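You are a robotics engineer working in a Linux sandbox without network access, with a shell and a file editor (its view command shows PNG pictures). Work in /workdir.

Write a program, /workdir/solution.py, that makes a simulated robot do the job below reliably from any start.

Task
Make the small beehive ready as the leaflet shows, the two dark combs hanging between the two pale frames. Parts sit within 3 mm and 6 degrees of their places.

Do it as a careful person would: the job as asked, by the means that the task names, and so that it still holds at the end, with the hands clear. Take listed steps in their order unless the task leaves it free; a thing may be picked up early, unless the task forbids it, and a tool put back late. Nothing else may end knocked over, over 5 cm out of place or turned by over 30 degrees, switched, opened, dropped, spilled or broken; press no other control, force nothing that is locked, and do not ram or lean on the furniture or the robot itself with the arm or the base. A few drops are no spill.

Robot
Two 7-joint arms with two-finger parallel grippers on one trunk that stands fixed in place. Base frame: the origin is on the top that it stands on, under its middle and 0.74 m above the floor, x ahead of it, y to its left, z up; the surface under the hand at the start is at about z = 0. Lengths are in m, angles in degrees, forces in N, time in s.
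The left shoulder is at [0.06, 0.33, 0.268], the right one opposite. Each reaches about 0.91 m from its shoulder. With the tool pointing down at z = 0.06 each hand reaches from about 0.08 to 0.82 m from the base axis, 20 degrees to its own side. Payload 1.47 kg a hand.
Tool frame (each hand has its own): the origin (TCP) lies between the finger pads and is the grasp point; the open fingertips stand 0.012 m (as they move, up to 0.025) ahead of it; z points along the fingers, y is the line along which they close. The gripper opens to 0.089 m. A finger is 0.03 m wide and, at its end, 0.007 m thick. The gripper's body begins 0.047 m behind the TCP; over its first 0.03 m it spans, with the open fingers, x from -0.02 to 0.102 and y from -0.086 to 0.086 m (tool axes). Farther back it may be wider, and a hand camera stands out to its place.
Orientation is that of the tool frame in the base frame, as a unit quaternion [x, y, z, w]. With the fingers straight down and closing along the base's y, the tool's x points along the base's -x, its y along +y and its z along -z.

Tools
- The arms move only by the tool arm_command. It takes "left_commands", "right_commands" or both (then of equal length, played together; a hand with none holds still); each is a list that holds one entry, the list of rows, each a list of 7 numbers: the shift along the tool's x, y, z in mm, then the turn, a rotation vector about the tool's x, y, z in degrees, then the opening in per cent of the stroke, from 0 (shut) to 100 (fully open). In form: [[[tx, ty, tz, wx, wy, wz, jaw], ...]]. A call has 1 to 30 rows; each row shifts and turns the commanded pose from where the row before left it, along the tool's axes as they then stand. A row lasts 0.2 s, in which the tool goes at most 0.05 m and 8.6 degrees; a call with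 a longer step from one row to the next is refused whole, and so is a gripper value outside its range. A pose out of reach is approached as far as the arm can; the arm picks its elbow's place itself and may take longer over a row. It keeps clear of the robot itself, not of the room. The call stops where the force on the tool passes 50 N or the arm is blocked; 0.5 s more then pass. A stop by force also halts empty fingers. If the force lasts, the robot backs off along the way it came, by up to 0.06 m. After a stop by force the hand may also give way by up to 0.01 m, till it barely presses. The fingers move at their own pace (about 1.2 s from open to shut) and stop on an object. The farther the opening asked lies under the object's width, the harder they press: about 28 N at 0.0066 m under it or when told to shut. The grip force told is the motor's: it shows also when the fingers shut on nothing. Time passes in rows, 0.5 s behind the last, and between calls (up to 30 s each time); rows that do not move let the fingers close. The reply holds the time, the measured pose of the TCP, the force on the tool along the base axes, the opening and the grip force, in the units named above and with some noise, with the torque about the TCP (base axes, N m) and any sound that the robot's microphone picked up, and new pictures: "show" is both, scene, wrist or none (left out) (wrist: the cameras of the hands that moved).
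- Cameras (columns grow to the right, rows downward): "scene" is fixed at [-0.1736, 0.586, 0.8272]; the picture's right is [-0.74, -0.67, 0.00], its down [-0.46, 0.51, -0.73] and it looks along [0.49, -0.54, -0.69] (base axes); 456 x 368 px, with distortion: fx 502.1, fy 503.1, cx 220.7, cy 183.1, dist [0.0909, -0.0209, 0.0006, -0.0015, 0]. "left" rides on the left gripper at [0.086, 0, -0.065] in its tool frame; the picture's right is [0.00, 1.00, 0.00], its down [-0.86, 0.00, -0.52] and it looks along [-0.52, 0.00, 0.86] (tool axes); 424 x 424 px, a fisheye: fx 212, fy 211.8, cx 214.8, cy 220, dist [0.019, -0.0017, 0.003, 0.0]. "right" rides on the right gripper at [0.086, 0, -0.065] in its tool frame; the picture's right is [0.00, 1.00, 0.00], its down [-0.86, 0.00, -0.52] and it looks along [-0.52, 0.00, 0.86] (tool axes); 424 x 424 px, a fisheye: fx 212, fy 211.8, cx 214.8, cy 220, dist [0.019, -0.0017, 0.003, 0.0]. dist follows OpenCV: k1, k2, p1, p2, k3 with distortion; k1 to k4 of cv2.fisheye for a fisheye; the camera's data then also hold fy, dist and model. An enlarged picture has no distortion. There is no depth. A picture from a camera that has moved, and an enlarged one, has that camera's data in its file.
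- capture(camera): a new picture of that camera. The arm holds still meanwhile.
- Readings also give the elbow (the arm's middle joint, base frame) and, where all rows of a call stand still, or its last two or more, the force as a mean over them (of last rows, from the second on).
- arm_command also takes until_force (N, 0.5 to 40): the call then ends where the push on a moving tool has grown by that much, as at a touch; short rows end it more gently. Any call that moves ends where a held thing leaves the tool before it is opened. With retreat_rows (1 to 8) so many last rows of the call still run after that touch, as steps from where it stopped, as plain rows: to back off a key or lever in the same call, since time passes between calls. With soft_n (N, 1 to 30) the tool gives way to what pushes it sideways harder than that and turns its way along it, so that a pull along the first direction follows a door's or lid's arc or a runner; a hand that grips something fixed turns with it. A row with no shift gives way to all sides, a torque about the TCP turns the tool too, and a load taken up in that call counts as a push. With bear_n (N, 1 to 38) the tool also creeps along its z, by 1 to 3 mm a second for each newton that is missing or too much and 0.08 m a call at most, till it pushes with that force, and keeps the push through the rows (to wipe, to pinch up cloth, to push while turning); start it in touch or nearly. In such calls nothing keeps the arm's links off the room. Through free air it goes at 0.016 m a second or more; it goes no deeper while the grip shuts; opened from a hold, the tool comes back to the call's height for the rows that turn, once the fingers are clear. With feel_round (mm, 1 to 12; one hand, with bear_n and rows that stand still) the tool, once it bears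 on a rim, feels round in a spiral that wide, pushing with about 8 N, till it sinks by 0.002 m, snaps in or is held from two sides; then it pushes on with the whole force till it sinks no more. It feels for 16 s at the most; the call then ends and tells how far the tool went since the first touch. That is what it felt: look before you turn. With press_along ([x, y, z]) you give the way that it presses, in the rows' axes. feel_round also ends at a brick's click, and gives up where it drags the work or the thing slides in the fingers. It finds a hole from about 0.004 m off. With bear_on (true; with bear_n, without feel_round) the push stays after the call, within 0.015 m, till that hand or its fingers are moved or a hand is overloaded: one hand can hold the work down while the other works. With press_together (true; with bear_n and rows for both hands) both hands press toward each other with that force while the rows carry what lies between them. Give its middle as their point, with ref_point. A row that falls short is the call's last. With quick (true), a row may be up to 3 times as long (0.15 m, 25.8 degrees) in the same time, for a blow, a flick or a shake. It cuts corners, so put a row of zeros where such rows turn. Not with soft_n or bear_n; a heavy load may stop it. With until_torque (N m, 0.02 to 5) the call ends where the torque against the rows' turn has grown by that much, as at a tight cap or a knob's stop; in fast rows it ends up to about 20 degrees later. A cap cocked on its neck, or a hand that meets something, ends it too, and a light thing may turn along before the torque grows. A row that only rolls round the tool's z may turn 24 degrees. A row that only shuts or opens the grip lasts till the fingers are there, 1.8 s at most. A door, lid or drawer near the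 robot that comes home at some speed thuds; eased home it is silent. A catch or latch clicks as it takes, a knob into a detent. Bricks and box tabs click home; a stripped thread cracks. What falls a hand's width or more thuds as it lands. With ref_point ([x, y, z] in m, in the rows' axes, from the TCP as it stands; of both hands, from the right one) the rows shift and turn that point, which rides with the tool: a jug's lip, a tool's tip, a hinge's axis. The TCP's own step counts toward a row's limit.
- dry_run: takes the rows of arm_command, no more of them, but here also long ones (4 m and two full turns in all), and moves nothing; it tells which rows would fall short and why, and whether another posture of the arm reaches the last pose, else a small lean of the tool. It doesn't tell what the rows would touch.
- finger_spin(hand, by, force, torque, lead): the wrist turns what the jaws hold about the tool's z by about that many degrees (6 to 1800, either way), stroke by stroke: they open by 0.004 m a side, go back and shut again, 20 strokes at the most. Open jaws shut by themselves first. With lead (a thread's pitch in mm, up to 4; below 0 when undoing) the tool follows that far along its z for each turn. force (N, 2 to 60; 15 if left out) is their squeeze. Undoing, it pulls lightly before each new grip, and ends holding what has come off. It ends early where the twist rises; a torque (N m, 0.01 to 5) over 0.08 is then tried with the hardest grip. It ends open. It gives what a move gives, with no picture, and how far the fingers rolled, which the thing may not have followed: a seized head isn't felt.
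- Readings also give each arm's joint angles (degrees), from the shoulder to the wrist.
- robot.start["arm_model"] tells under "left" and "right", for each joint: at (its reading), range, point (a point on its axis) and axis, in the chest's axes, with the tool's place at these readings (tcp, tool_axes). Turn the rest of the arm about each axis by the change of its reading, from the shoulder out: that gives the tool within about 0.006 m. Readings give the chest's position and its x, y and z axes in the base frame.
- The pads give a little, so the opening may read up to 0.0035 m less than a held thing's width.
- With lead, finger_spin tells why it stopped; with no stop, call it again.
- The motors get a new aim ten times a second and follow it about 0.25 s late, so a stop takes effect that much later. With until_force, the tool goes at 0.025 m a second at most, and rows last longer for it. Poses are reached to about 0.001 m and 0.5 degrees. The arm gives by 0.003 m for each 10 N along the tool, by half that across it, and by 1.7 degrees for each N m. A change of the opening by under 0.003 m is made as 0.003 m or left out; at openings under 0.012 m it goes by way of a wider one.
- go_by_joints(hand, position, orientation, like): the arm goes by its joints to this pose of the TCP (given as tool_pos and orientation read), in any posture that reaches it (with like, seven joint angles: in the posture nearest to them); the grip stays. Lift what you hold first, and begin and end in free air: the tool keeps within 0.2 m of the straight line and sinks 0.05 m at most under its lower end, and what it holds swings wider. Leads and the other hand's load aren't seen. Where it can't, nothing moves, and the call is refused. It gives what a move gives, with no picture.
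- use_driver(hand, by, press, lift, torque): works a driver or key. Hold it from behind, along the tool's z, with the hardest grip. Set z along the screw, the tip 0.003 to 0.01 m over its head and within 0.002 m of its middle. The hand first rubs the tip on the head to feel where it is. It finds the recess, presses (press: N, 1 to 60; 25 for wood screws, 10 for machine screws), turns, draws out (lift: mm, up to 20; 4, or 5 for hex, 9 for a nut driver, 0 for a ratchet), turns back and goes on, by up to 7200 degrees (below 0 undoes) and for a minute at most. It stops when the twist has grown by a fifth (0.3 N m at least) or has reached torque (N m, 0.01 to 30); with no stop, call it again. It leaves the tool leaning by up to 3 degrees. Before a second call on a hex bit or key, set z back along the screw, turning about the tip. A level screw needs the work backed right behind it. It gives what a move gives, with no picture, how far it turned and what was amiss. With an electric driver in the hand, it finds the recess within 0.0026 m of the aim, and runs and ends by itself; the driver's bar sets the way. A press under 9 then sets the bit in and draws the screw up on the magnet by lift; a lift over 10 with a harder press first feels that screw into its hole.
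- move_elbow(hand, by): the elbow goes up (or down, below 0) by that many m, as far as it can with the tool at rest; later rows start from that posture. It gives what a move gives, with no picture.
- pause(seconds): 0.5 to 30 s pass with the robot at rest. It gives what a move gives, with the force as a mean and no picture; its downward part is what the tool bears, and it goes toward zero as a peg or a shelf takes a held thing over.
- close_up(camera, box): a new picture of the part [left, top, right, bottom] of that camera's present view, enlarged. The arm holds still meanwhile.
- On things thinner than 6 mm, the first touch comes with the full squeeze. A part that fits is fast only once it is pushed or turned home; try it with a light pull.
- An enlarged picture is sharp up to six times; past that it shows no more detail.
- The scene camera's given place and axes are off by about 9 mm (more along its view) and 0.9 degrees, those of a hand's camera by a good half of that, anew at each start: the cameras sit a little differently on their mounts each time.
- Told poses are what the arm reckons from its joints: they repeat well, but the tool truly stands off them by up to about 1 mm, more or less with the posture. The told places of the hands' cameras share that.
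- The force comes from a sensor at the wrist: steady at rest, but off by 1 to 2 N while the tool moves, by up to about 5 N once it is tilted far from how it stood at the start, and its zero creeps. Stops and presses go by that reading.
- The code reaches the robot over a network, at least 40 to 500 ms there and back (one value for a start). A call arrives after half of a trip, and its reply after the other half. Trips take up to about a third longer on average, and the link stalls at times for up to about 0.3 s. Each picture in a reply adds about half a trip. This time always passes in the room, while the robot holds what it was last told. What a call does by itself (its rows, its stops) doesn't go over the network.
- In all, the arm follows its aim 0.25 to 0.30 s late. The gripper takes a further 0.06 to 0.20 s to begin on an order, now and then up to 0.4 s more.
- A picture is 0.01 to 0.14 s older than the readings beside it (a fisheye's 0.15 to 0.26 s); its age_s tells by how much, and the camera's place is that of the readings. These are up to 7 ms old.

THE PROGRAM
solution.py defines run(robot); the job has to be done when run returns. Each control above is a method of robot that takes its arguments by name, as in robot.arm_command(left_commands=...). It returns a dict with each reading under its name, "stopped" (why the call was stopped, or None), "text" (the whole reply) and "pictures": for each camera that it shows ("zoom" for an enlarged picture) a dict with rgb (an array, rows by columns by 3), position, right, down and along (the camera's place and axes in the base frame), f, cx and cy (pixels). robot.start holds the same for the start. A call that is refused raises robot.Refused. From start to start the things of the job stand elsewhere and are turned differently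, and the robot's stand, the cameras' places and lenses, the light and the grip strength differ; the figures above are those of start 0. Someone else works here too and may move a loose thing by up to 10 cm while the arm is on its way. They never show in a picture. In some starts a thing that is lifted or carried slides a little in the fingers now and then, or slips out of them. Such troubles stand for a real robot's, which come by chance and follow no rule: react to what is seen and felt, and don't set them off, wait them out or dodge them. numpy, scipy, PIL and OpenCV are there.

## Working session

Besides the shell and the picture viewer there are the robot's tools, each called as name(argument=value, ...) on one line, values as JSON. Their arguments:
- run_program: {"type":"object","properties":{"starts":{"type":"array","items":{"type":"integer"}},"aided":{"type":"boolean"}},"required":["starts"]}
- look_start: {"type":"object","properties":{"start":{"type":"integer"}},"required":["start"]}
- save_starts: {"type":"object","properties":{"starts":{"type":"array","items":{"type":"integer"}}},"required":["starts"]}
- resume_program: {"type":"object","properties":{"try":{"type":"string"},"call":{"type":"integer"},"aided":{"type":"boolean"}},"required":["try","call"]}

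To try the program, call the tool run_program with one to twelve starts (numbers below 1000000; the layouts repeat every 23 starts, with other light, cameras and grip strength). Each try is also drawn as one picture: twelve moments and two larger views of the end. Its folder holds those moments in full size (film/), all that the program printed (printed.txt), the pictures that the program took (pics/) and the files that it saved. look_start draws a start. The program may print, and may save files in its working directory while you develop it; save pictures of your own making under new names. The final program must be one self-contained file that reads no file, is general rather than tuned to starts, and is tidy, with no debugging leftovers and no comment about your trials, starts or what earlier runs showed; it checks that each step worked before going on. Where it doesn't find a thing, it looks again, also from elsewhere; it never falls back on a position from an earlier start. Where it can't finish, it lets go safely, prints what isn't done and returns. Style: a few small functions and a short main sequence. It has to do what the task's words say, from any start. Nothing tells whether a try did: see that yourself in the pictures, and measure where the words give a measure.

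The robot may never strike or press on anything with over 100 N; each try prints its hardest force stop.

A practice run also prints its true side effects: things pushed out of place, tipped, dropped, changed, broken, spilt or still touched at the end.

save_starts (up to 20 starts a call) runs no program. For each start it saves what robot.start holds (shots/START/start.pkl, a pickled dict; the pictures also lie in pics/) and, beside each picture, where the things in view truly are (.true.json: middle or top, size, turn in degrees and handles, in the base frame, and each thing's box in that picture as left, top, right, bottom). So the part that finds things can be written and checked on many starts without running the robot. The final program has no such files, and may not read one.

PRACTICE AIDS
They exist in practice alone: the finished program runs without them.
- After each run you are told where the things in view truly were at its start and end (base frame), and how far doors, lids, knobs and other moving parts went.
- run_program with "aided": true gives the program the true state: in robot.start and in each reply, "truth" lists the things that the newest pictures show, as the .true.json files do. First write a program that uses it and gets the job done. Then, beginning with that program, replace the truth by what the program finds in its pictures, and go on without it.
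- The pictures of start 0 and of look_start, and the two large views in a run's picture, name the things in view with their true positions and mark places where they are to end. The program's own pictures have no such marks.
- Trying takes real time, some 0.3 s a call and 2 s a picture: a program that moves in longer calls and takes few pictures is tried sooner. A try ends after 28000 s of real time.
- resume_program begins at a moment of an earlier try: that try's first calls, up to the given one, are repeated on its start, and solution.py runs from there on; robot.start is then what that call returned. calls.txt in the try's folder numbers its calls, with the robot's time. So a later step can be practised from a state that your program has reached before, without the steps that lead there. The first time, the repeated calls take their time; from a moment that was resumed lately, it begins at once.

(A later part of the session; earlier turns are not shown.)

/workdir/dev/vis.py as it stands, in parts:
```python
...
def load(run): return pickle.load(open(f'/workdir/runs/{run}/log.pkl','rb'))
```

View /workdir/pics/a.png

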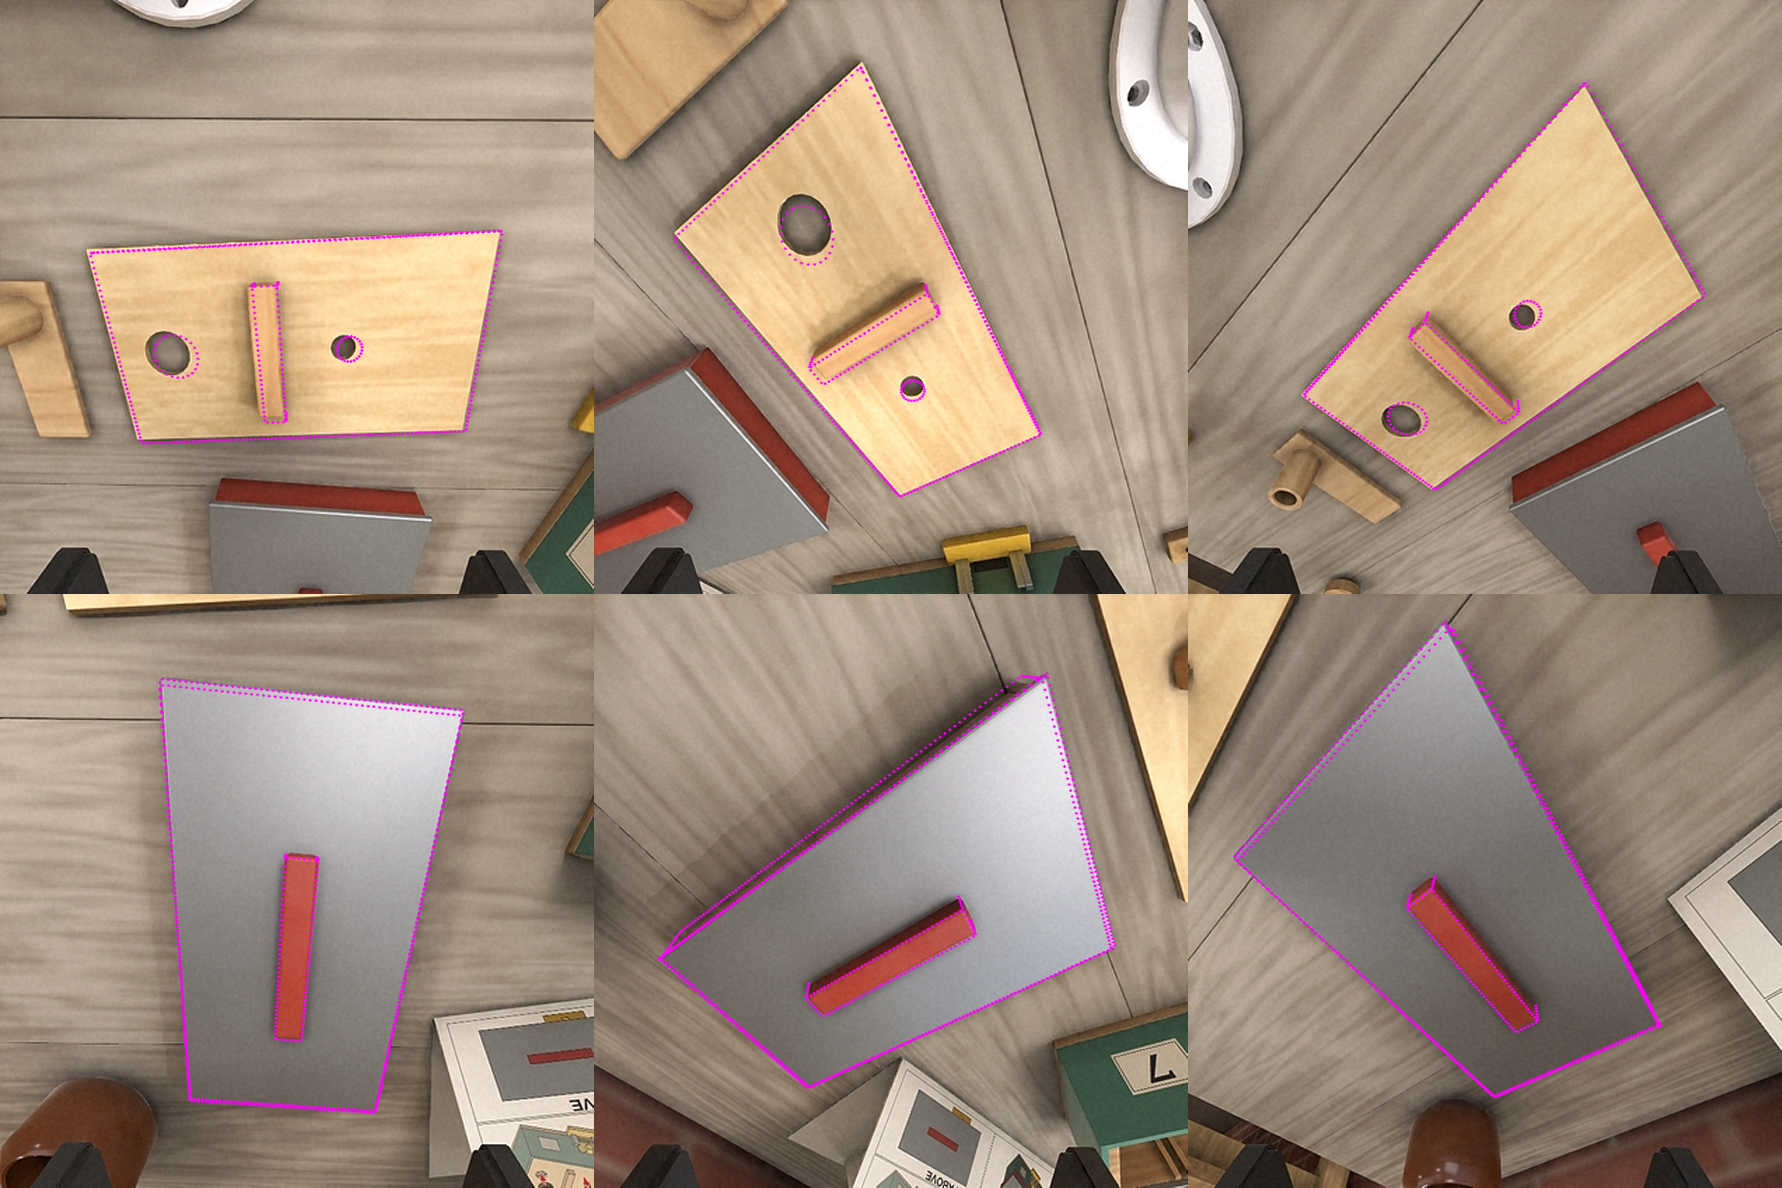

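```bash
cd /workdir; ls; ls dev runs; cat dev/lib1.py
```

```text
dev
pics
runs
shots
solution.py
start0
dev:
calib0.py
calib1.py
calib2.py
calib3.py
dump.py
layouts.py
lib0.py
lib1.py
m_grip.py
m_hive.py
m_left.py
m_right.py
mont.py
vis.py

runs:
002_start1
004_start0
005_start0
006_start0
007_start0
008_start0
009_start0
import numpy as np, pickle, time
from scipy.spatial.transform import Rotation as Rot
def pose(p=(0,0,0),R=None):
    T=np.eye(4); T[:3,3]=p
    if R is not None: T[:3,:3]=R
    return T
def rot(ax,deg): return pose(R=Rot.from_euler(ax,deg,degrees=True).as_matrix())
def down(yaw=0,pitch=0): return rot('z',yaw)@rot('y',180-pitch)
inv=np.linalg.inv
def project(c,P):
    q=(P-c['position'])@np.array([c['right'],c['down'],c['along']]).T
    if c.get('model')=='fisheye':
        r=np.hypot(q[:,0],q[:,1])+1e-12;t=np.arctan2(r,q[:,2]);k=c['dist']
        d=t*(1+k[0]*t**2+k[1]*t**4+k[2]*t**6+k[3]*t**8)/r
        return np.c_[c['cx']+c['f']*q[:,0]*d,c['cy']+c['fy']*q[:,1]*d]
    return np.c_[c['cx']+c['f']*q[:,0]/q[:,2],c['cy']+c['f']*q[:,1]/q[:,2]]
LOG=[]
class Arm:
    def __init__(s,robot,h,state):
        s.r=robot;s.h=h;s.st=state;s.jaw=100
        m=robot.start['arm_model'][h]; ch=np.array(robot.start['chest position'])
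        s.at=np.radians(m['at']); s.lim=np.radians(m['range']); s.pt=np.array(m['point'])+ch; s.ax=np.array(m['axis']); s.ax/=np.linalg.norm(s.ax,axis=1)[:,None]
        s.T0=pose(np.array(m['tcp'])+ch,Rot.from_matrix(np.array(m['tool_axes']).T).as_matrix())
        s.side=1 if h=='right' else -1
    def fk(s,q):
        Rs=Rot.from_rotvec(s.ax*(q-s.at)[:,None]).as_matrix()
        T=np.eye(4);P=[];A=[]
        for R,p,a in zip(Rs,s.pt,s.ax):
            P.append(T[:3,:3]@p+T[:3,3]);A.append(T[:3,:3]@a); T=T@pose(p-R@p,R)
        return T@s.T0,np.array(P),np.array(A)
    def ik(s,G,q=None):
        if q is None:
            w=(G@[0,0,-.25,1])[:3]-s.pt[0]; az=np.arctan2(w[1],w[0]); yaw=np.arctan2(-G[0,1],G[1,1])
            q=np.array([s.side*az,0,0,2.1,0,1.,s.side*((az-yaw)%(2*np.pi)-np.pi)])
        W=np.array([1,1,.3,1,1,1,1])
        for i in range(60):
            T,P,A=s.fk(q)
            e=np.r_[G[:3,3]-T[:3,3],.3*Rot.from_matrix(G[:3,:3]@T[:3,:3].T).as_rotvec()]
            if np.abs(e).max()<3e-4: return q
            J=np.r_[np.cross(A,T[:3,3]-P).T,.3*A.T]*W
            d=W*(J.T@np.linalg.solve(J@J.T+1e-4*np.eye(6),e))
            q=np.clip(q+d*min(1,.4/np.abs(d).max()),s.lim[:,0]+.05,s.lim[:,1]-.05)
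        return None
    def upd(s,r): s.st.update(r); return r
    @property
    def T(s): return pose(s.st[s.h+'_tool_pos'],Rot.from_quat(s.st[s.h+'_orientation']).as_matrix())
    @property
    def q(s): return np.radians(s.st[s.h+'_joint angles'])
    def jump(s,G):
        q=s.ik(G)
        if q is None: print('no ik',G[:3,3]); return False
        t=s.st['clock']; w=time.time()
        try: r=s.upd(s.r.go_by_joints(hand=s.h,position=G[:3,3].tolist(),orientation=Rot.from_matrix(G[:3,:3]).as_quat().tolist(),like=np.degrees(q).tolist()))
        except s.r.Refused as e: print('refused',e); return False
        print('jump',np.degrees(q).round(),np.round(s.st[s.h+'_joint angles']),round(s.st['clock']-t,1),round(time.time()-w,1),((s.T-G)[:3,3]*1000).round(1),r['stopped'] or '')
        return True
    def rows(s,G,step=.045,turn=8):
        T=s.T; d=G[:3,3]-T[:3,3]; w=Rot.from_matrix(T[:3,:3].T@G[:3,:3]).as_rotvec()
        n=int(max(1,np.ceil(np.linalg.norm(d)/step),np.ceil(np.degrees(np.linalg.norm(w))/turn)))
        return [[*map(float,(T[:3,:3]@Rot.from_rotvec(w*i/n).as_matrix()).T@d/n*1000),*map(float,np.degrees(w/n)),s.jaw] for i in range(n)]
    def send(s,rows,**kw):
        for i in range(0,len(rows),30):
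            r=s.upd(s.r.arm_command(**{s.h+'_commands':[rows[i:i+30]]},**kw))
            if r['stopped']: print('STOP',r['stopped']); break
        return r
    def move(s,G,step=.045,**kw): return s.send(s.rows(G,step),**kw)
    def grip(s,gap): s.jaw=float(np.clip(gap/.0889*100,0,100)); return s.send([[0]*6+[s.jaw]])
    def wait(s,t=.5): return s.upd(s.r.pause(seconds=t))
    def cam(s):
        T=s.T; c=dict(s.r.start['pictures'][s.h]); R=T[:3,:3]
        c.update(position=T[:3,3]+R@[.086,0,-.065],right=R@[0,1,0],down=R@[-.856,0,-.517],along=R@[-.517,0,.856]); return c
    def snap(s,tag,pt=None,half=100,box=None):
        if pt is not None:
            u,v=project(s.cam(),np.array([pt]))[0]; box=[int(max(0,u-half)),int(max(0,v-half)),int(min(424,u+half)),int(min(424,v+half))]
        r=s.r.close_up(camera=s.h,box=box) if box else s.r.capture(camera=s.h)
        c=dict(r['pictures']['zoom' if box else s.h]); c.update(tag=tag,hand=s.h,T=s.T,q=s.q,gap=s.st[s.h+'_finger_gap'],box=box,truth=r.get('truth'),tool=(s.st[s.h+'_tool_pos'],s.st[s.h+'_orientation']))
        LOG.append(c); return c
def viewpose(pt,dist,yaw,pitch=0,off=15):
    T=down(yaw,pitch); a=np.radians(31.1-off); R=T[:3,:3]
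    T[:3,3]=np.array(pt)-R@[-np.sin(a),0,np.cos(a)]*dist-R@[.086,0,-.065]; return T
def arms(robot):
    st=dict(robot.start); return Arm(robot,'left',st),Arm(robot,'right',st)
def save(): pickle.dump(LOG,open('log.pkl','wb'))
```

```bash
cd /workdir; cat dev/vis.py; cat dev/layouts.py
```

```text
"measuring tools (development only); lengths in mm in models"
import numpy as np, cv2, pickle
from scipy.spatial.transform import Rotation as Rot
from PIL import Image
inv=np.linalg.inv
def pose(p=(0,0,0),R=None):
    T=np.eye(4); T[:3,3]=p
    if R is not None: T[:3,:3]=R
    return T
def rot(ax,deg): return pose(R=Rot.from_euler(ax,deg,degrees=True).as_matrix())
def twist(v): return pose(v[:3],Rot.from_rotvec(v[3:6]).as_matrix())
def tf(T,P): return P@T[:3,:3].T+T[:3,3]
class View:
    def __init__(s,c,e=np.zeros(6),d=.4):
        s.c=c; s.rgb=c['rgb']; s.told=pose(c['position'],Rot.from_matrix(np.array([c['right'],c['down'],c['along']]).T).as_matrix())
        s.e=e; s.own=np.zeros(6); s.k=c.get('dist'); s.f=np.array([c['f'],c.get('fy',c['f'])]); s.c0=np.array([c['cx'],c['cy']])-(d if s.k is None else .6)
        s.img=cv2.GaussianBlur(cv2.cvtColor(s.rgb.astype(np.float32)/255,cv2.COLOR_RGB2Lab),(0,0),.8)*np.float32([1,2,2])
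    @property
    def T(s): return s.told@twist(s.e)@twist(s.own)
    def proj(s,P):
        q=tf(inv(s.T),P)
        if s.k is None: return s.c0+s.f*q[:,:2]/np.maximum(q[:,2:],1e-3)
        r=np.hypot(q[:,0],q[:,1])+1e-12;t=np.arctan2(r,q[:,2]);k=s.k
        return s.c0+s.f*q[:,:2]*(t*(1+k[0]*t**2+k[1]*t**4+k[2]*t**6)/r)[:,None]
    def ray(s,uv):
        v=np.r_[(np.array(uv)-s.c0)/s.f,1]; return s.T[:3,3],s.T[:3,:3]@v/np.linalg.norm(v)
def sample(img,uv):
    m=uv.reshape(-1,1,2).astype(np.float32); out=[cv2.remap(img,m[i:i+30000],None,cv2.INTER_LINEAR,borderMode=cv2.BORDER_REPLICATE) for i in range(0,len(m),30000)]
    return np.concatenate(out).reshape(*uv.shape[:-1],-1)
def box(x0,x1,y0,y1,z0,z1,**k):
    x0,x1=sorted((x0,x1));y0,y1=sorted((y0,y1))
    return dict(poly=np.array([[x0,y0],[x1,y0],[x1,y1],[x0,y1]])/1000,z=(z0/1000,z1/1000),**k)
def cyl(r,z0,z1,x=0,y=0,n=24,**k):
    a=np.arange(n)*2*np.pi/n
    return dict(poly=(np.c_[np.cos(a),np.sin(a)]*r+[x,y])/1000,z=(z0/1000,z1/1000),**k)
class Model:
    def __init__(s,solids,counts=None,step=.004):
        E=[];s.planes=[]; Z=np.array([0,0,1.])
        for so in solids:
            p=so['poly'];n=len(p);lo=np.c_[p,np.full(n,so['z'][0])];hi=np.c_[p,np.full(n,so['z'][1])]
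            d=np.roll(lo,-1,0)-lo;N=np.c_[d[:,1],-d[:,0],np.zeros(n)];N/=np.linalg.norm(N,axis=1)[:,None]
            s.planes.append((np.r_[N,[Z,-Z]],np.r_[(N*lo).sum(1),so['z'][1],-so['z'][0]]))
            use=so.get('use','tbs')
            for i in range(n):
                if 't' in use:E.append((hi[i],hi[(i+1)%n],N[i],Z))
                if 'b' in use:E.append((lo[i],lo[(i+1)%n],N[i],-Z))
                if 's' in use:E.append((lo[i],hi[i],N[i],N[i-1]))
        s.counts=counts or [max(1,int(np.linalg.norm(b-a)/step)) for a,b,_,_ in E]
        P=[];D=[];N1=[];N2=[]
        for (a,b,n1,n2),k in zip(E,s.counts):
            t=(np.arange(k)+.5)/k; P.append(a+np.outer(t,b-a)); D+=[(b-a)/(np.linalg.norm(b-a)+1e-12)]*k;N1+=[n1]*k;N2+=[n2]*k
        s.P=np.concatenate(P);s.D=np.array(D);s.N1=np.array(N1);s.N2=np.array(N2)
    def hidden(s,eye,P,m=.0002):
        hid=np.zeros(len(P),bool); d=eye-P
        for N,c in s.planes:
            den=d@N.T; num=c-m-P@N.T
            with np.errstate(all='ignore'): t=num/den
            t0=np.where(den<0,t,0).max(1); t1=np.where(den>=0,t,1).min(1)
            hid|=np.maximum(t0,0)<t1
        return hid
    def visible(s,v,T):
        eye=tf(inv(T),v.T[:3,3]); d=eye-s.P; f1=(d*s.N1).sum(1)>0; f2=(d*s.N2).sum(1)>0
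        sharp=(s.N1*s.N2).sum(1)<.5
        i=np.flatnonzero(np.where(sharp,f1|f2,f1!=f2))
        i=i[~s.hidden(eye,s.P[i]+.0003*(s.N1[i]+s.N2[i]))]
        uv=v.proj(tf(T,s.P[i])); return i[((uv>4)&(uv<419)).all(1)]
def match(v,P,D,r):
    uv=v.proj(P); t=v.proj(P+D*1e-3)-uv; t/=np.linalg.norm(t,axis=1)[:,None]+1e-9; n=np.c_[-t[:,1],t[:,0]]
    s=np.arange(-r-1.5,r+1.6,.5)
    pr=sum(sample(v.img,uv[:,None]+n[:,None]*s[:,None]+t[:,None]*k) for k in(-1.5,0,1.5))/3
    g=np.linalg.norm(pr[:,2:]-pr[:,:-2],axis=2); s=s[1:-1]
    pk=(g[:,1:-1]>=g[:,2:])&(g[:,1:-1]>g[:,:-2])
    sc=np.where(pk,np.minimum(g[:,1:-1],12)*np.exp(-.5*(s[1:-1]/(.7*r))**2),0)
    j=sc.argmax(1)+1; a=np.arange(len(j)); g0,g1,g2=g[a,j-1],g[a,j],g[a,j+1]
    off=s[j]+.25*(g0-g2)/np.minimum(g0-2*g1+g2,-1e-6)
    w=np.clip((g1-1)/4,0,1)*(sc.max(1)>0)
    return uv+n*np.clip(off,-r-1,r+1)[:,None],n,w
def adjust(make,par,free,items,radii=(6,4,3,2,2),cal=None,own=0,dof=(0,1,5),prior=2.,verbose=True):
    """items: list of [T, views]; cal: list of calibration arrays to be freed; own: per view sigma (m, rad)"""
    m0=Model(make(par)); views=[v for T,vs in items for v in vs]; dof=list(dof); par0=dict(par)
    for r in radii:
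        m=Model(make(par),m0.counts); obs=[]
        for k,(T,vs) in enumerate(items):
            for v in vs:
                i=m.visible(v,T)
                if len(i): obs.append((k,v,i,*match(v,tf(T,m.P[i]),m.D[i],r)))
        def res(P=None,only=None):
            P=m.P if P is None else P
            return np.concatenate([((v.proj(tf(items[k][0],P[i]))-q)*n).sum(1) if only is None or v is only else base[a] for a,(k,v,i,q,n,w) in enumerate(obs)])
        base=[((v.proj(tf(items[k][0],m.P[i]))-q)*n).sum(1) for k,v,i,q,n,w in obs]
        r0=res(); w=np.concatenate([o[5] for o in obs]); J=[];pri=[];cur=[]
        for f in free:
            J.append((res(Model(make({**par,f:par[f]+.01}),m0.counts).P)-r0)/.01); pri.append(prior);cur.append(0)
        for it in items:
            for d in dof:
                T=it[0]; it[0]=T@twist(np.eye(6)[d]*1e-5) if d!=5 or len(dof)>3 else pose(T[:3,3])@twist(np.eye(6)[5]*1e-5)@pose(R=T[:3,:3]);
                if len(dof)<=3 and d<3: it[0]=pose(np.eye(3)[d]*1e-5)@T
                J.append((res()-r0)/1e-5); it[0]=T; pri.append(1.);cur.append(0)
        for e in cal or []:
            for d in range(6): e[d]+=1e-5; J.append((res()-r0)/1e-5); e[d]-=1e-5; pri.append(.01);cur.append(e[d])
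        if own:
            for v in views:
                for d in range(6): v.own[d]+=1e-5; J.append((res(only=v)-r0)/1e-5); v.own[d]-=1e-5; pri.append(own[d//3]*.15);cur.append(v.own[d])
        J=np.array(J).T; pri=np.array(pri); x=np.zeros(len(pri)); sc=max(.5,r/4)
        for _ in range(6):
            ww=w/(1+((r0+J@x)/sc)**2); H=J.T@(J*ww[:,None])+np.diag(1/pri**2)
            x=-np.linalg.solve(H,J.T@(ww*r0)+np.array(cur)/pri**2)
        sd=np.sqrt(np.diag(inv(H))); a=0
        for f in free: par[f]+=x[a];a+=1
        for it in items:
            d=np.zeros(6); d[dof]=x[a:a+len(dof)];a+=len(dof); T=it[0]
            it[0]=T@twist(d) if len(dof)>3 else pose(T[:3,3]+d[:3])@twist(np.r_[0,0,0,d[3:]])@pose(R=T[:3,:3])
        for e in cal or []: e+=x[a:a+6];a+=6
        if own:
            for v in views: v.own+=x[a:a+6];a+=6
    if verbose:
        print('median px',np.median(abs(r0[w>.5])).round(3),'n',(w>.5).sum(),'of',len(w))
        print({f:(round(float(par[f]),2),round(float(s),2)) for f,s in zip(free,sd)})
        for T,_ in items: print((T[:3,3]*1000).round(2),Rot.from_matrix(T[:3,:3]).as_euler('ZYX',degrees=True).round(2))
        for e in cal or []: print('cal',(e[:3]*1000).round(2),np.degrees(e[3:]).round(3))
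    return par
def overlay(v,m,T,k=2):
    im=cv2.resize(v.rgb,None,fx=k,fy=k,interpolation=cv2.INTER_CUBIC)
    i=m.visible(v,T)
    for p in (v.proj(tf(T,m.P[i]))+.5)*k-.5: cv2.circle(im,tuple((p*16).astype(int)),12,(255,0,255),-1,cv2.LINE_AA,4)
    return im
def sheet(ims,cols,out='/workdir/pics/a.png'):
    ims=list(ims); h=max(i.shape[0] for i in ims); w=max(i.shape[1] for i in ims)
    W=np.zeros((h*((len(ims)+cols-1)//cols),w*min(cols,len(ims)),3),np.uint8)
    for n,i in enumerate(ims): W[n//cols*h:n//cols*h+i.shape[0],n%cols*w:n%cols*w+i.shape[1]]=i
    Image.fromarray(W).save(out)
def tri(obs,T=np.eye(4)):
    A=np.zeros((3,3));b=np.zeros(3)
    for v,uv in obs:
        o,d=v.ray(uv);M=np.eye(3)-np.outer(d,d);A+=M;b+=M@o
    return (tf(inv(T),np.linalg.solve(A,b))*1000).round(1)
def load(run): return pickle.load(open(f'/workdir/runs/{run}/log.pkl','rb'))
import json,pickle,numpy as np
def things(s):
    th={}
    for c in ['scene','left','right']:
        for t in json.load(open(f'/workdir/shots/{s}/pics/000_{c}.true.json'))['things']:
            th[(t['name'],tuple(t['centre']))]=t
    return [th[k] for k in sorted(th)]
if __name__=='__main__':
    import cv2
    W=np.full((4*400,6*400,3),255,np.uint8)
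    for s in range(24):
        im=np.full((400,400,3),255,np.uint8)
        P=lambda p:(int(200-p[1]*200),int(260-p[0]*200))
        st=pickle.load(open(f'/workdir/shots/{s}/start.pkl','rb'))
        for t in things(s):
            a=np.radians(t['yaw']);R=np.array([[np.cos(a),-np.sin(a)],[np.sin(a),np.cos(a)]])
            pts=[P(np.array(t['centre'][:2])+R@(np.array(q)*t['size'][:2])/2) for q in [(1,1),(1,-1),(-1,-1),(-1,1)]]
            col={'hive box':(0,140,0),'comb frame':(0,0,200),'hive roof':(80,80,80),'crown board':(0,150,200),'entrance slide':(0,200,255),'feeder trough':(200,0,0),'cork float':(0,80,140),'queen cage':(255,0,255),'feed bung':(200,200,0)}.get(t['name'],(150,150,150))
            cv2.polylines(im,[np.array(pts)],True,col,1,cv2.LINE_AA)
            if t['name']=='hive box':
                cv2.line(im,P(t['centre']),P(np.array(t['centre'][:2])+R@[.12,0]),(0,0,255))
                cv2.line(im,P(t['centre']),P(np.array(t['centre'][:2])+R@[0,-.1]),(0,200,255),2)
        for y in(.33,-.33): cv2.circle(im,P((.06,y)),8,(0,0,0))
        for h in('left','right'): cv2.drawMarker(im,P(st[h+'_tool_pos']),(0,0,0))
        cv2.putText(im,str(s),(10,30),0,1,(0,0,0))
        W[s//6*400:s//6*400+400,s%6*400:s%6*400+400]=im
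    W=np.vstack([W[i*400:i*400+300] for i in range(4)])
    cv2.imwrite('/workdir/pics/layouts.png',W)
    for s in range(26):
        n=[t['name'] for t in things(s)]
        print(s,len(n),set(n)-set(t['name'] for t in things(0)),set(t['name'] for t in things(0))-set(n), [ (t['name'],t['centre'],t['size'],t['yaw'],t['tilt']) for t in things(s) if t['name'] in('queen cage','cage holder')])
```

```bash
cd /workdir; cat dev/m_right.py; cat dev/m_left.py; cat dev/m_hive.py; cat shots/0/pics/000_scene.true.json | python3 -c "
import json,sys
d=json.load(sys.stdin)
for k in d:
    if k!='things': print(k,d[k])
for t in d['things']: print(t)"
```

```text
from vis import *
np.set_printoptions(linewidth=200,suppress=True)
e=np.array([.0033,.0024,.006,*np.radians([.444,-.09,-.384])])
V=[View(c,e) for c in load('006_start0') if not c.get('model')]
by=lambda *t:[v for v in V if v.c['tag'] in t]
own=(.0015,.003); out=[]
def go(mk,p,T,vs,fixed=(),dof=(0,1,5)):
    it=[[T,vs]]; adjust(mk,p,[],it,radii=(6,4,3),verbose=False,dof=dof); adjust(mk,p,[k for k in p if k not in fixed],it,radii=(4,4,3,3,2,2,2),own=own,prior=.4,dof=dof)
    out.extend(overlay(v,Model(mk(p),step=.003),it[0][0],1.4) for v in vs[:3])
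def crown(p):
    g=type('o',(),p); return [box(-g.x,g.x,-g.y,g.y,0,g.t),box(g.hx-g.hw,g.hx+g.hw,-g.hl,g.hl,g.t,g.H),cyl(g.r1,g.t,g.t+.01,g.x1,use='t'),cyl(g.r2,g.t,g.t+.01,g.x2,use='t')]
go(crown,dict(x=116,y=61,t=8,hx=16,hw=7,hl=40,H=23,r1=14,x1=80,r2=8,x2=-31),pose([.269,-.279,0])@rot('z',-87),by('crown'),('H','x'))
def roof(p):
    g=type('o',(),p); return [box(-g.x,g.x,-g.y,g.y,g.h-g.t,g.h),box(-g.sx,g.sx,-g.sy,g.sy,0,g.h-g.t),box(-g.hl,g.hl,-g.hw,g.hw,g.h,g.H)]
go(roof,dict(x=135,y=80,h=39,t=2,sx=133,sy=78,hl=59,hw=9,H=57),pose([.508,-.269,0])@rot('z',176),by('roof')+by('crown'),('H','x'))
sheet(out[:6],3,'/workdir/pics/a.png')
from vis import *
np.set_printoptions(linewidth=200,suppress=True)
L=load('009_start0')[:20]; e=np.array([-.0040,.0015,-.0024,-.0064,.008,.011])
L7=[c for c in load('007_start0') if not c.get('model')]
V=[View(c,e) for c in L]+[View(c,e) for c in L7]
by=lambda *t:[v for v in V if v.c['tag'] in t]
# calibration on the hive
import importlib,re
src=open('m_hive.py').read(); ns={}; exec('from vis import *\n'+src[src.index('par=dict'):src.index('it=[[')],ns)
hp=dict(ns['par'],ix=117.3,iy=62.2,cx=107.2,cy=52.2,ly=58.1,lz=100.5,sa=33.3,sz=106.8,sy0=52.3,sy1=57.7,s0=4.9,g0=42.3,g1=53.7,gw=2.4,gy=46.5,gz=99.5,bx=-40,bz=11,gi=26.3,gl=19.1,gs=-73.7,gt=49.5,base=12.5)
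TH=pose([.34446,.01027,0])@rot('z',-13.5)
adjust(ns['make'],hp,[],[[TH,by('hive')]],cal=[e],radii=(6,4,3,2,2),own=(.001,.002))
par=dict(bx0=-120,bx1=120,by=64,bz=12,sx=-105,sg=3.6,st=5,sy=20,sz=34,ex=-67.5,eg=3.5,et=2.5,ew=51,eh=110,eb=8,f0=100,pit=40,cw=9.5,fw=9,fl=57,fz=106,fb=96,ry0=51,ry1=62,rz=96,rz0=86,rx0=-44,rx1=120,pw=2.5,pz=101,py0=50,py1=64)
def make(p):
    g=type('o',(),p); S=[box(g.bx0,g.bx1,-g.by,g.by,0,g.bz)]
    for s in(1,-1):
        S+=[box(g.sx+s*g.sg,g.sx+s*(g.sg+g.st),-g.sy,g.sy,g.bz,g.sz),box(g.ex+s*g.eg,g.ex+s*(g.eg+g.st),-g.sy,g.sy,g.bz,g.sz)]
        S+=[box(g.ex-g.et,g.ex+g.et,s*g.ew,s*(g.ew-g.eb),g.bz,g.eh),box(g.rx0,g.rx1,s*g.ry0,s*g.ry1,g.rz0,g.rz)]
        S+=[box(g.f0-20-i*g.pit-g.pw,g.f0-20-i*g.pit+g.pw,s*g.py0,s*g.py1,g.rz,g.pz) for i in range(4)]
    S+=[box(g.ex-g.et,g.ex+g.et,-g.ew,g.ew,g.eh-g.eb,g.eh)]
    for i,w in enumerate([g.cw,g.fw,g.fw,g.cw]): S+=[box(g.f0-i*g.pit-w,g.f0-i*g.pit+w,-g.fl,g.fl,g.fb,g.fz),box(g.f0-i*g.pit-3,g.f0-i*g.pit+3,-48,48,18,g.fb,use='')]
    return S
it=[[pose([.265,.313,0])@rot('z',-96),by('holder','excl')]]
adjust(make,par,[],it,radii=(4,3))
free=[k for k in par if k not in('f0','fz','fl','pw','pz','py0','py1','bz')]
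adjust(make,par,free,it,radii=(2,2),prior=.2,own=(.001,.002))
adjust(make,par,free,it,radii=(2,2,2,2),own=(.001,.002),prior=.7)
m=Model(make(par),step=.002)
sheet([overlay(V[i],m,it[0][0],1.5) for i in(0,2,3,6,7,8)],3)
tp=dict(x=23.5,y=50,h=69,w=2.5,tw=2,th=97,tx=21)
def trough(p):
    g=type('o',(),p); S=[box(-g.tx,g.tx,-g.tw,g.tw,2,g.th),box(-g.x,g.x,-g.y,g.y,0,2,use='b')]
    for s in(1,-1): S+=[box(s*g.x,s*(g.x-g.w),-g.y,g.y,0,g.h),box(-g.x+g.w,g.x-g.w,s*g.y,s*(g.y-g.w),0,g.h,use='t')]
    return S
it2=[[pose([.617,.343,0])@rot('z',99),by('trough')]]
adjust(trough,tp,[],it2,radii=(6,4,3)); adjust(trough,tp,list(tp),it2,radii=(4,3,3,2,2,2),own=(.001,.002),prior=.7)
fp=dict(w=19,h=10,r=5,H=90)
flo=lambda p:[box(-p['w'],p['w'],-p['w'],p['w'],0,p['h']),cyl(p['r'],p['h'],p['H'])]
it3=[[pose([.479,.329,0])@rot('z',-179),by('float')]]
adjust(flo,fp,[],it3,radii=(6,4,3)); adjust(flo,fp,list(fp),it3,radii=(6,4,3,3,2,2,2),own=(.001,.002),prior=.7)
sp=dict(w=25,t=4,h=60,kw=7.5,k=18,k0=40,k1=60)
sl=lambda p:[box(-p['w'],p['w'],-p['t'],0,0,p['h']),box(-p['kw'],p['kw'],-p['k'],-p['t'],p['k0'],p['k1'])]
it4=[[pose([.29,.474,.005])@rot('z',-15)@rot('x',71)@pose([0,.009,-.03]),by('slide')]]
adjust(sl,sp,[],it4,radii=(12,8,6,4,3),dof=range(6),own=(.001,.002)); adjust(sl,sp,['t','kw','k','k1','w'],it4,radii=(4,3,3,2,2,2),own=(.001,.002),prior=.7,dof=range(6))
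sheet([overlay(it_[0][1][i],Model(mk(p),step=.002),it_[0][0],1) for it_,mk,p,ii in[(it2,trough,tp,(0,1,2)),(it3,flo,fp,(0,2)),(it4,sl,sp,(0,3,4))] for i in ii],4,'/workdir/pics/b.png')
from vis import *
np.set_printoptions(linewidth=200,suppress=True)
L=load('008_start0'); e=np.array([.0031,.0027,.0058,.0068,-.0017,-.0032])
V=[View(c,e) for c in L if c['tag']!='fing' and not c.get('model')]
T=pose([.341,-.004,0])@rot('z',-13)@pose([0,.0145,0])
par=dict(ox=123,oy=68,ix=118,iy=63,H=120,wt=112,cx=106,cy=52.5,ly=58,lz=101,fl=12,sa=33,sz=106,sy0=53.5,sy1=58,s0=4,pit=36,sw=7.6,g0=42,g1=54,gw=2,gy=46,gz=100,bx=-41,bw=40,by=-97,bz=10,gi=26,go=32,gl=20,gf=-76.5,gs=-73,gt=52,base=8)
def make(p):
    g=type('o',(),p); S=[]
    for s in(1,-1):
        S+=[box(-g.ox,g.ox,s*g.iy,s*g.oy,g.base,g.H),box(s*g.ix,s*g.ox,-g.iy,g.iy,g.base,g.H)]
        S+=[box(s*g.cx,s*g.ix,-g.ly,g.ly,g.fl,g.wt),box(-g.ix,g.ix,s*g.ly,s*g.iy,g.fl,g.wt),box(-g.cx,g.cx,s*g.cy,s*g.ly,g.fl,g.lz)]
        S+=[box(g.sa,g.cx,s*g.sy0,s*g.sy1,g.lz,g.sz)]+[box(g.s0-i*g.pit-g.sw,g.s0-i*g.pit+g.sw,s*g.sy0,s*g.sy1,g.lz,g.sz) for i in range(3)]
        S+=[box(x-g.gw,x+g.gw,s*g.gy,s*g.cy,g.fl,g.gz) for x in(g.g0,g.g1)]
        S+=[box(g.bx+s*g.gi,g.bx+s*g.go,g.gf,-g.oy,g.bz,g.gt),box(g.bx+s*g.gl,g.bx+s*g.gi,g.gf,g.gs,g.bz,g.gt)]
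    S+=[box(-g.ox,g.ox,-g.oy,g.oy,0,g.base,use='s'),box(g.bx-g.bw,g.bx+g.bw,g.by,-g.oy,0,g.bz)]
    return S
it=[[T,V]]
adjust(make,par,[],it,cal=[e],radii=(8,6,4,3))
free=[k for k in par if k not in('ox','H')]
adjust(make,par,free,it,cal=[e],radii=(4,3,3,2,2),prior=.7)
adjust(make,par,free,it,cal=[e],radii=(3,3,2,2,2,2),own=(.001,.002),prior=.7)
#((v.T[:3,:3]@v.own[:3]*1000).round(2),np.degrees(v.own[3:]).round(2))
m=Model(make(par),step=.002)
#([overlay(V[i],m,it[0][0]) for i in(11,13,14,15,17,18)],3)
time_s 0.0
{'name': 'hive box', 'centre': [0.341, -0.004, 0.06], 'size': [0.246, 0.165, 0.12], 'yaw': -13.0, 'tilt': 0, 'foot_top_z': [0.0, 0.12], 'box': [162, 136, 283, 267]}
{'name': 'foundation frame', 'centre': [0.259, 0.253, 0.062], 'size': [0.018, 0.114, 0.088], 'yaw': -96.0, 'tilt': 0, 'foot_top_z': [0.018, 0.106], 'box': [141, 253, 185, 306]}
{'name': 'comb frame', 'centre': [0.268, 0.332, 0.062], 'size': [0.02, 0.114, 0.088], 'yaw': -96.0, 'tilt': 0, 'foot_top_z': [0.018, 0.106], 'box': [103, 277, 151, 336]}
{'name': 'comb frame', 'centre': [0.255, 0.213, 0.062], 'size': [0.02, 0.114, 0.088], 'yaw': -96.0, 'tilt': 0, 'foot_top_z': [0.018, 0.106], 'box': [159, 242, 203, 289]}
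{'name': 'foundation frame', 'centre': [0.263, 0.293, 0.062], 'size': [0.018, 0.114, 0.088], 'yaw': -96.0, 'tilt': 0, 'foot_top_z': [0.018, 0.106], 'box': [122, 265, 170, 320]}
{'name': 'queen excluder', 'centre': [0.273, 0.38, 0.061], 'size': [0.005, 0.102, 0.098], 'yaw': -96.0, 'tilt': 0, 'foot_top_z': [0.012, 0.11], 'box': [81, 296, 121, 349]}
{'name': 'entrance slide', 'centre': [0.29, 0.474, 0.005], 'size': [0.05, 0.018, 0.06], 'yaw': -15.0, 'tilt': 71, 'foot_top_z': [-0.014, 0.023]}
{'name': 'feeder trough', 'centre': [0.617, 0.343, 0.049], 'size': [0.047, 0.1, 0.097], 'yaw': 99.0, 'tilt': 0, 'foot_top_z': [0.0, 0.097], 'box': [12, 209, 44, 256]}
{'name': 'cork float', 'centre': [0.119, 0.028, 0.045], 'size': [0.038, 0.038, 0.09], 'yaw': -89.0, 'tilt': 0, 'foot_top_z': [0.0, 0.09], 'box': [285, 247, 311, 288]}
{'name': 'cork float', 'centre': [0.479, 0.329, 0.045], 'size': [0.038, 0.038, 0.09], 'yaw': -179.0, 'tilt': 0, 'foot_top_z': [0.0, 0.09], 'box': [49, 239, 77, 281]}
{'name': 'crown board', 'centre': [0.269, -0.279, 0.012], 'size': [0.232, 0.122, 0.023], 'yaw': -87.0, 'tilt': 0, 'foot_top_z': [0.0, 0.023], 'box': [273, 135, 365, 205]}
{'name': 'queen cage', 'centre': [0.177, -0.502, 0.027], 'size': [0.024, 0.024, 0.054], 'yaw': -133.0, 'tilt': 0, 'foot_top_z': [0.0, 0.054], 'box': [395, 124, 408, 144]}
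{'name': 'feed bung', 'centre': [0.381, -0.572, 0.01], 'size': [0.036, 0.036, 0.02], 'yaw': 16.0, 'tilt': 0, 'foot_top_z': [0.0, 0.021], 'box': [339, 94, 352, 105]}
{'name': 'hive roof', 'centre': [0.508, -0.269, 0.029], 'size': [0.27, 0.16, 0.057], 'yaw': 176.0, 'tilt': 0, 'foot_top_z': [0.0, 0.057], 'box': [189, 88, 303, 167]}
{'name': 'frame holder', 'centre': [0.265, 0.313, 0.051], 'size': [0.24, 0.128, 0.101], 'yaw': -96.0, 'tilt': 0, 'foot_top_z': [0.0, 0.101], 'box': [80, 241, 178, 351]}
{'name': 'leaflet', 'centre': [0.637, 0.069, 0.133], 'size': [0.42, 0.193, 0.265], 'yaw': -81.0, 'tilt': 0, 'foot_top_z': [0.0, 0.265], 'box': [17, 29, 197, 243]}
```

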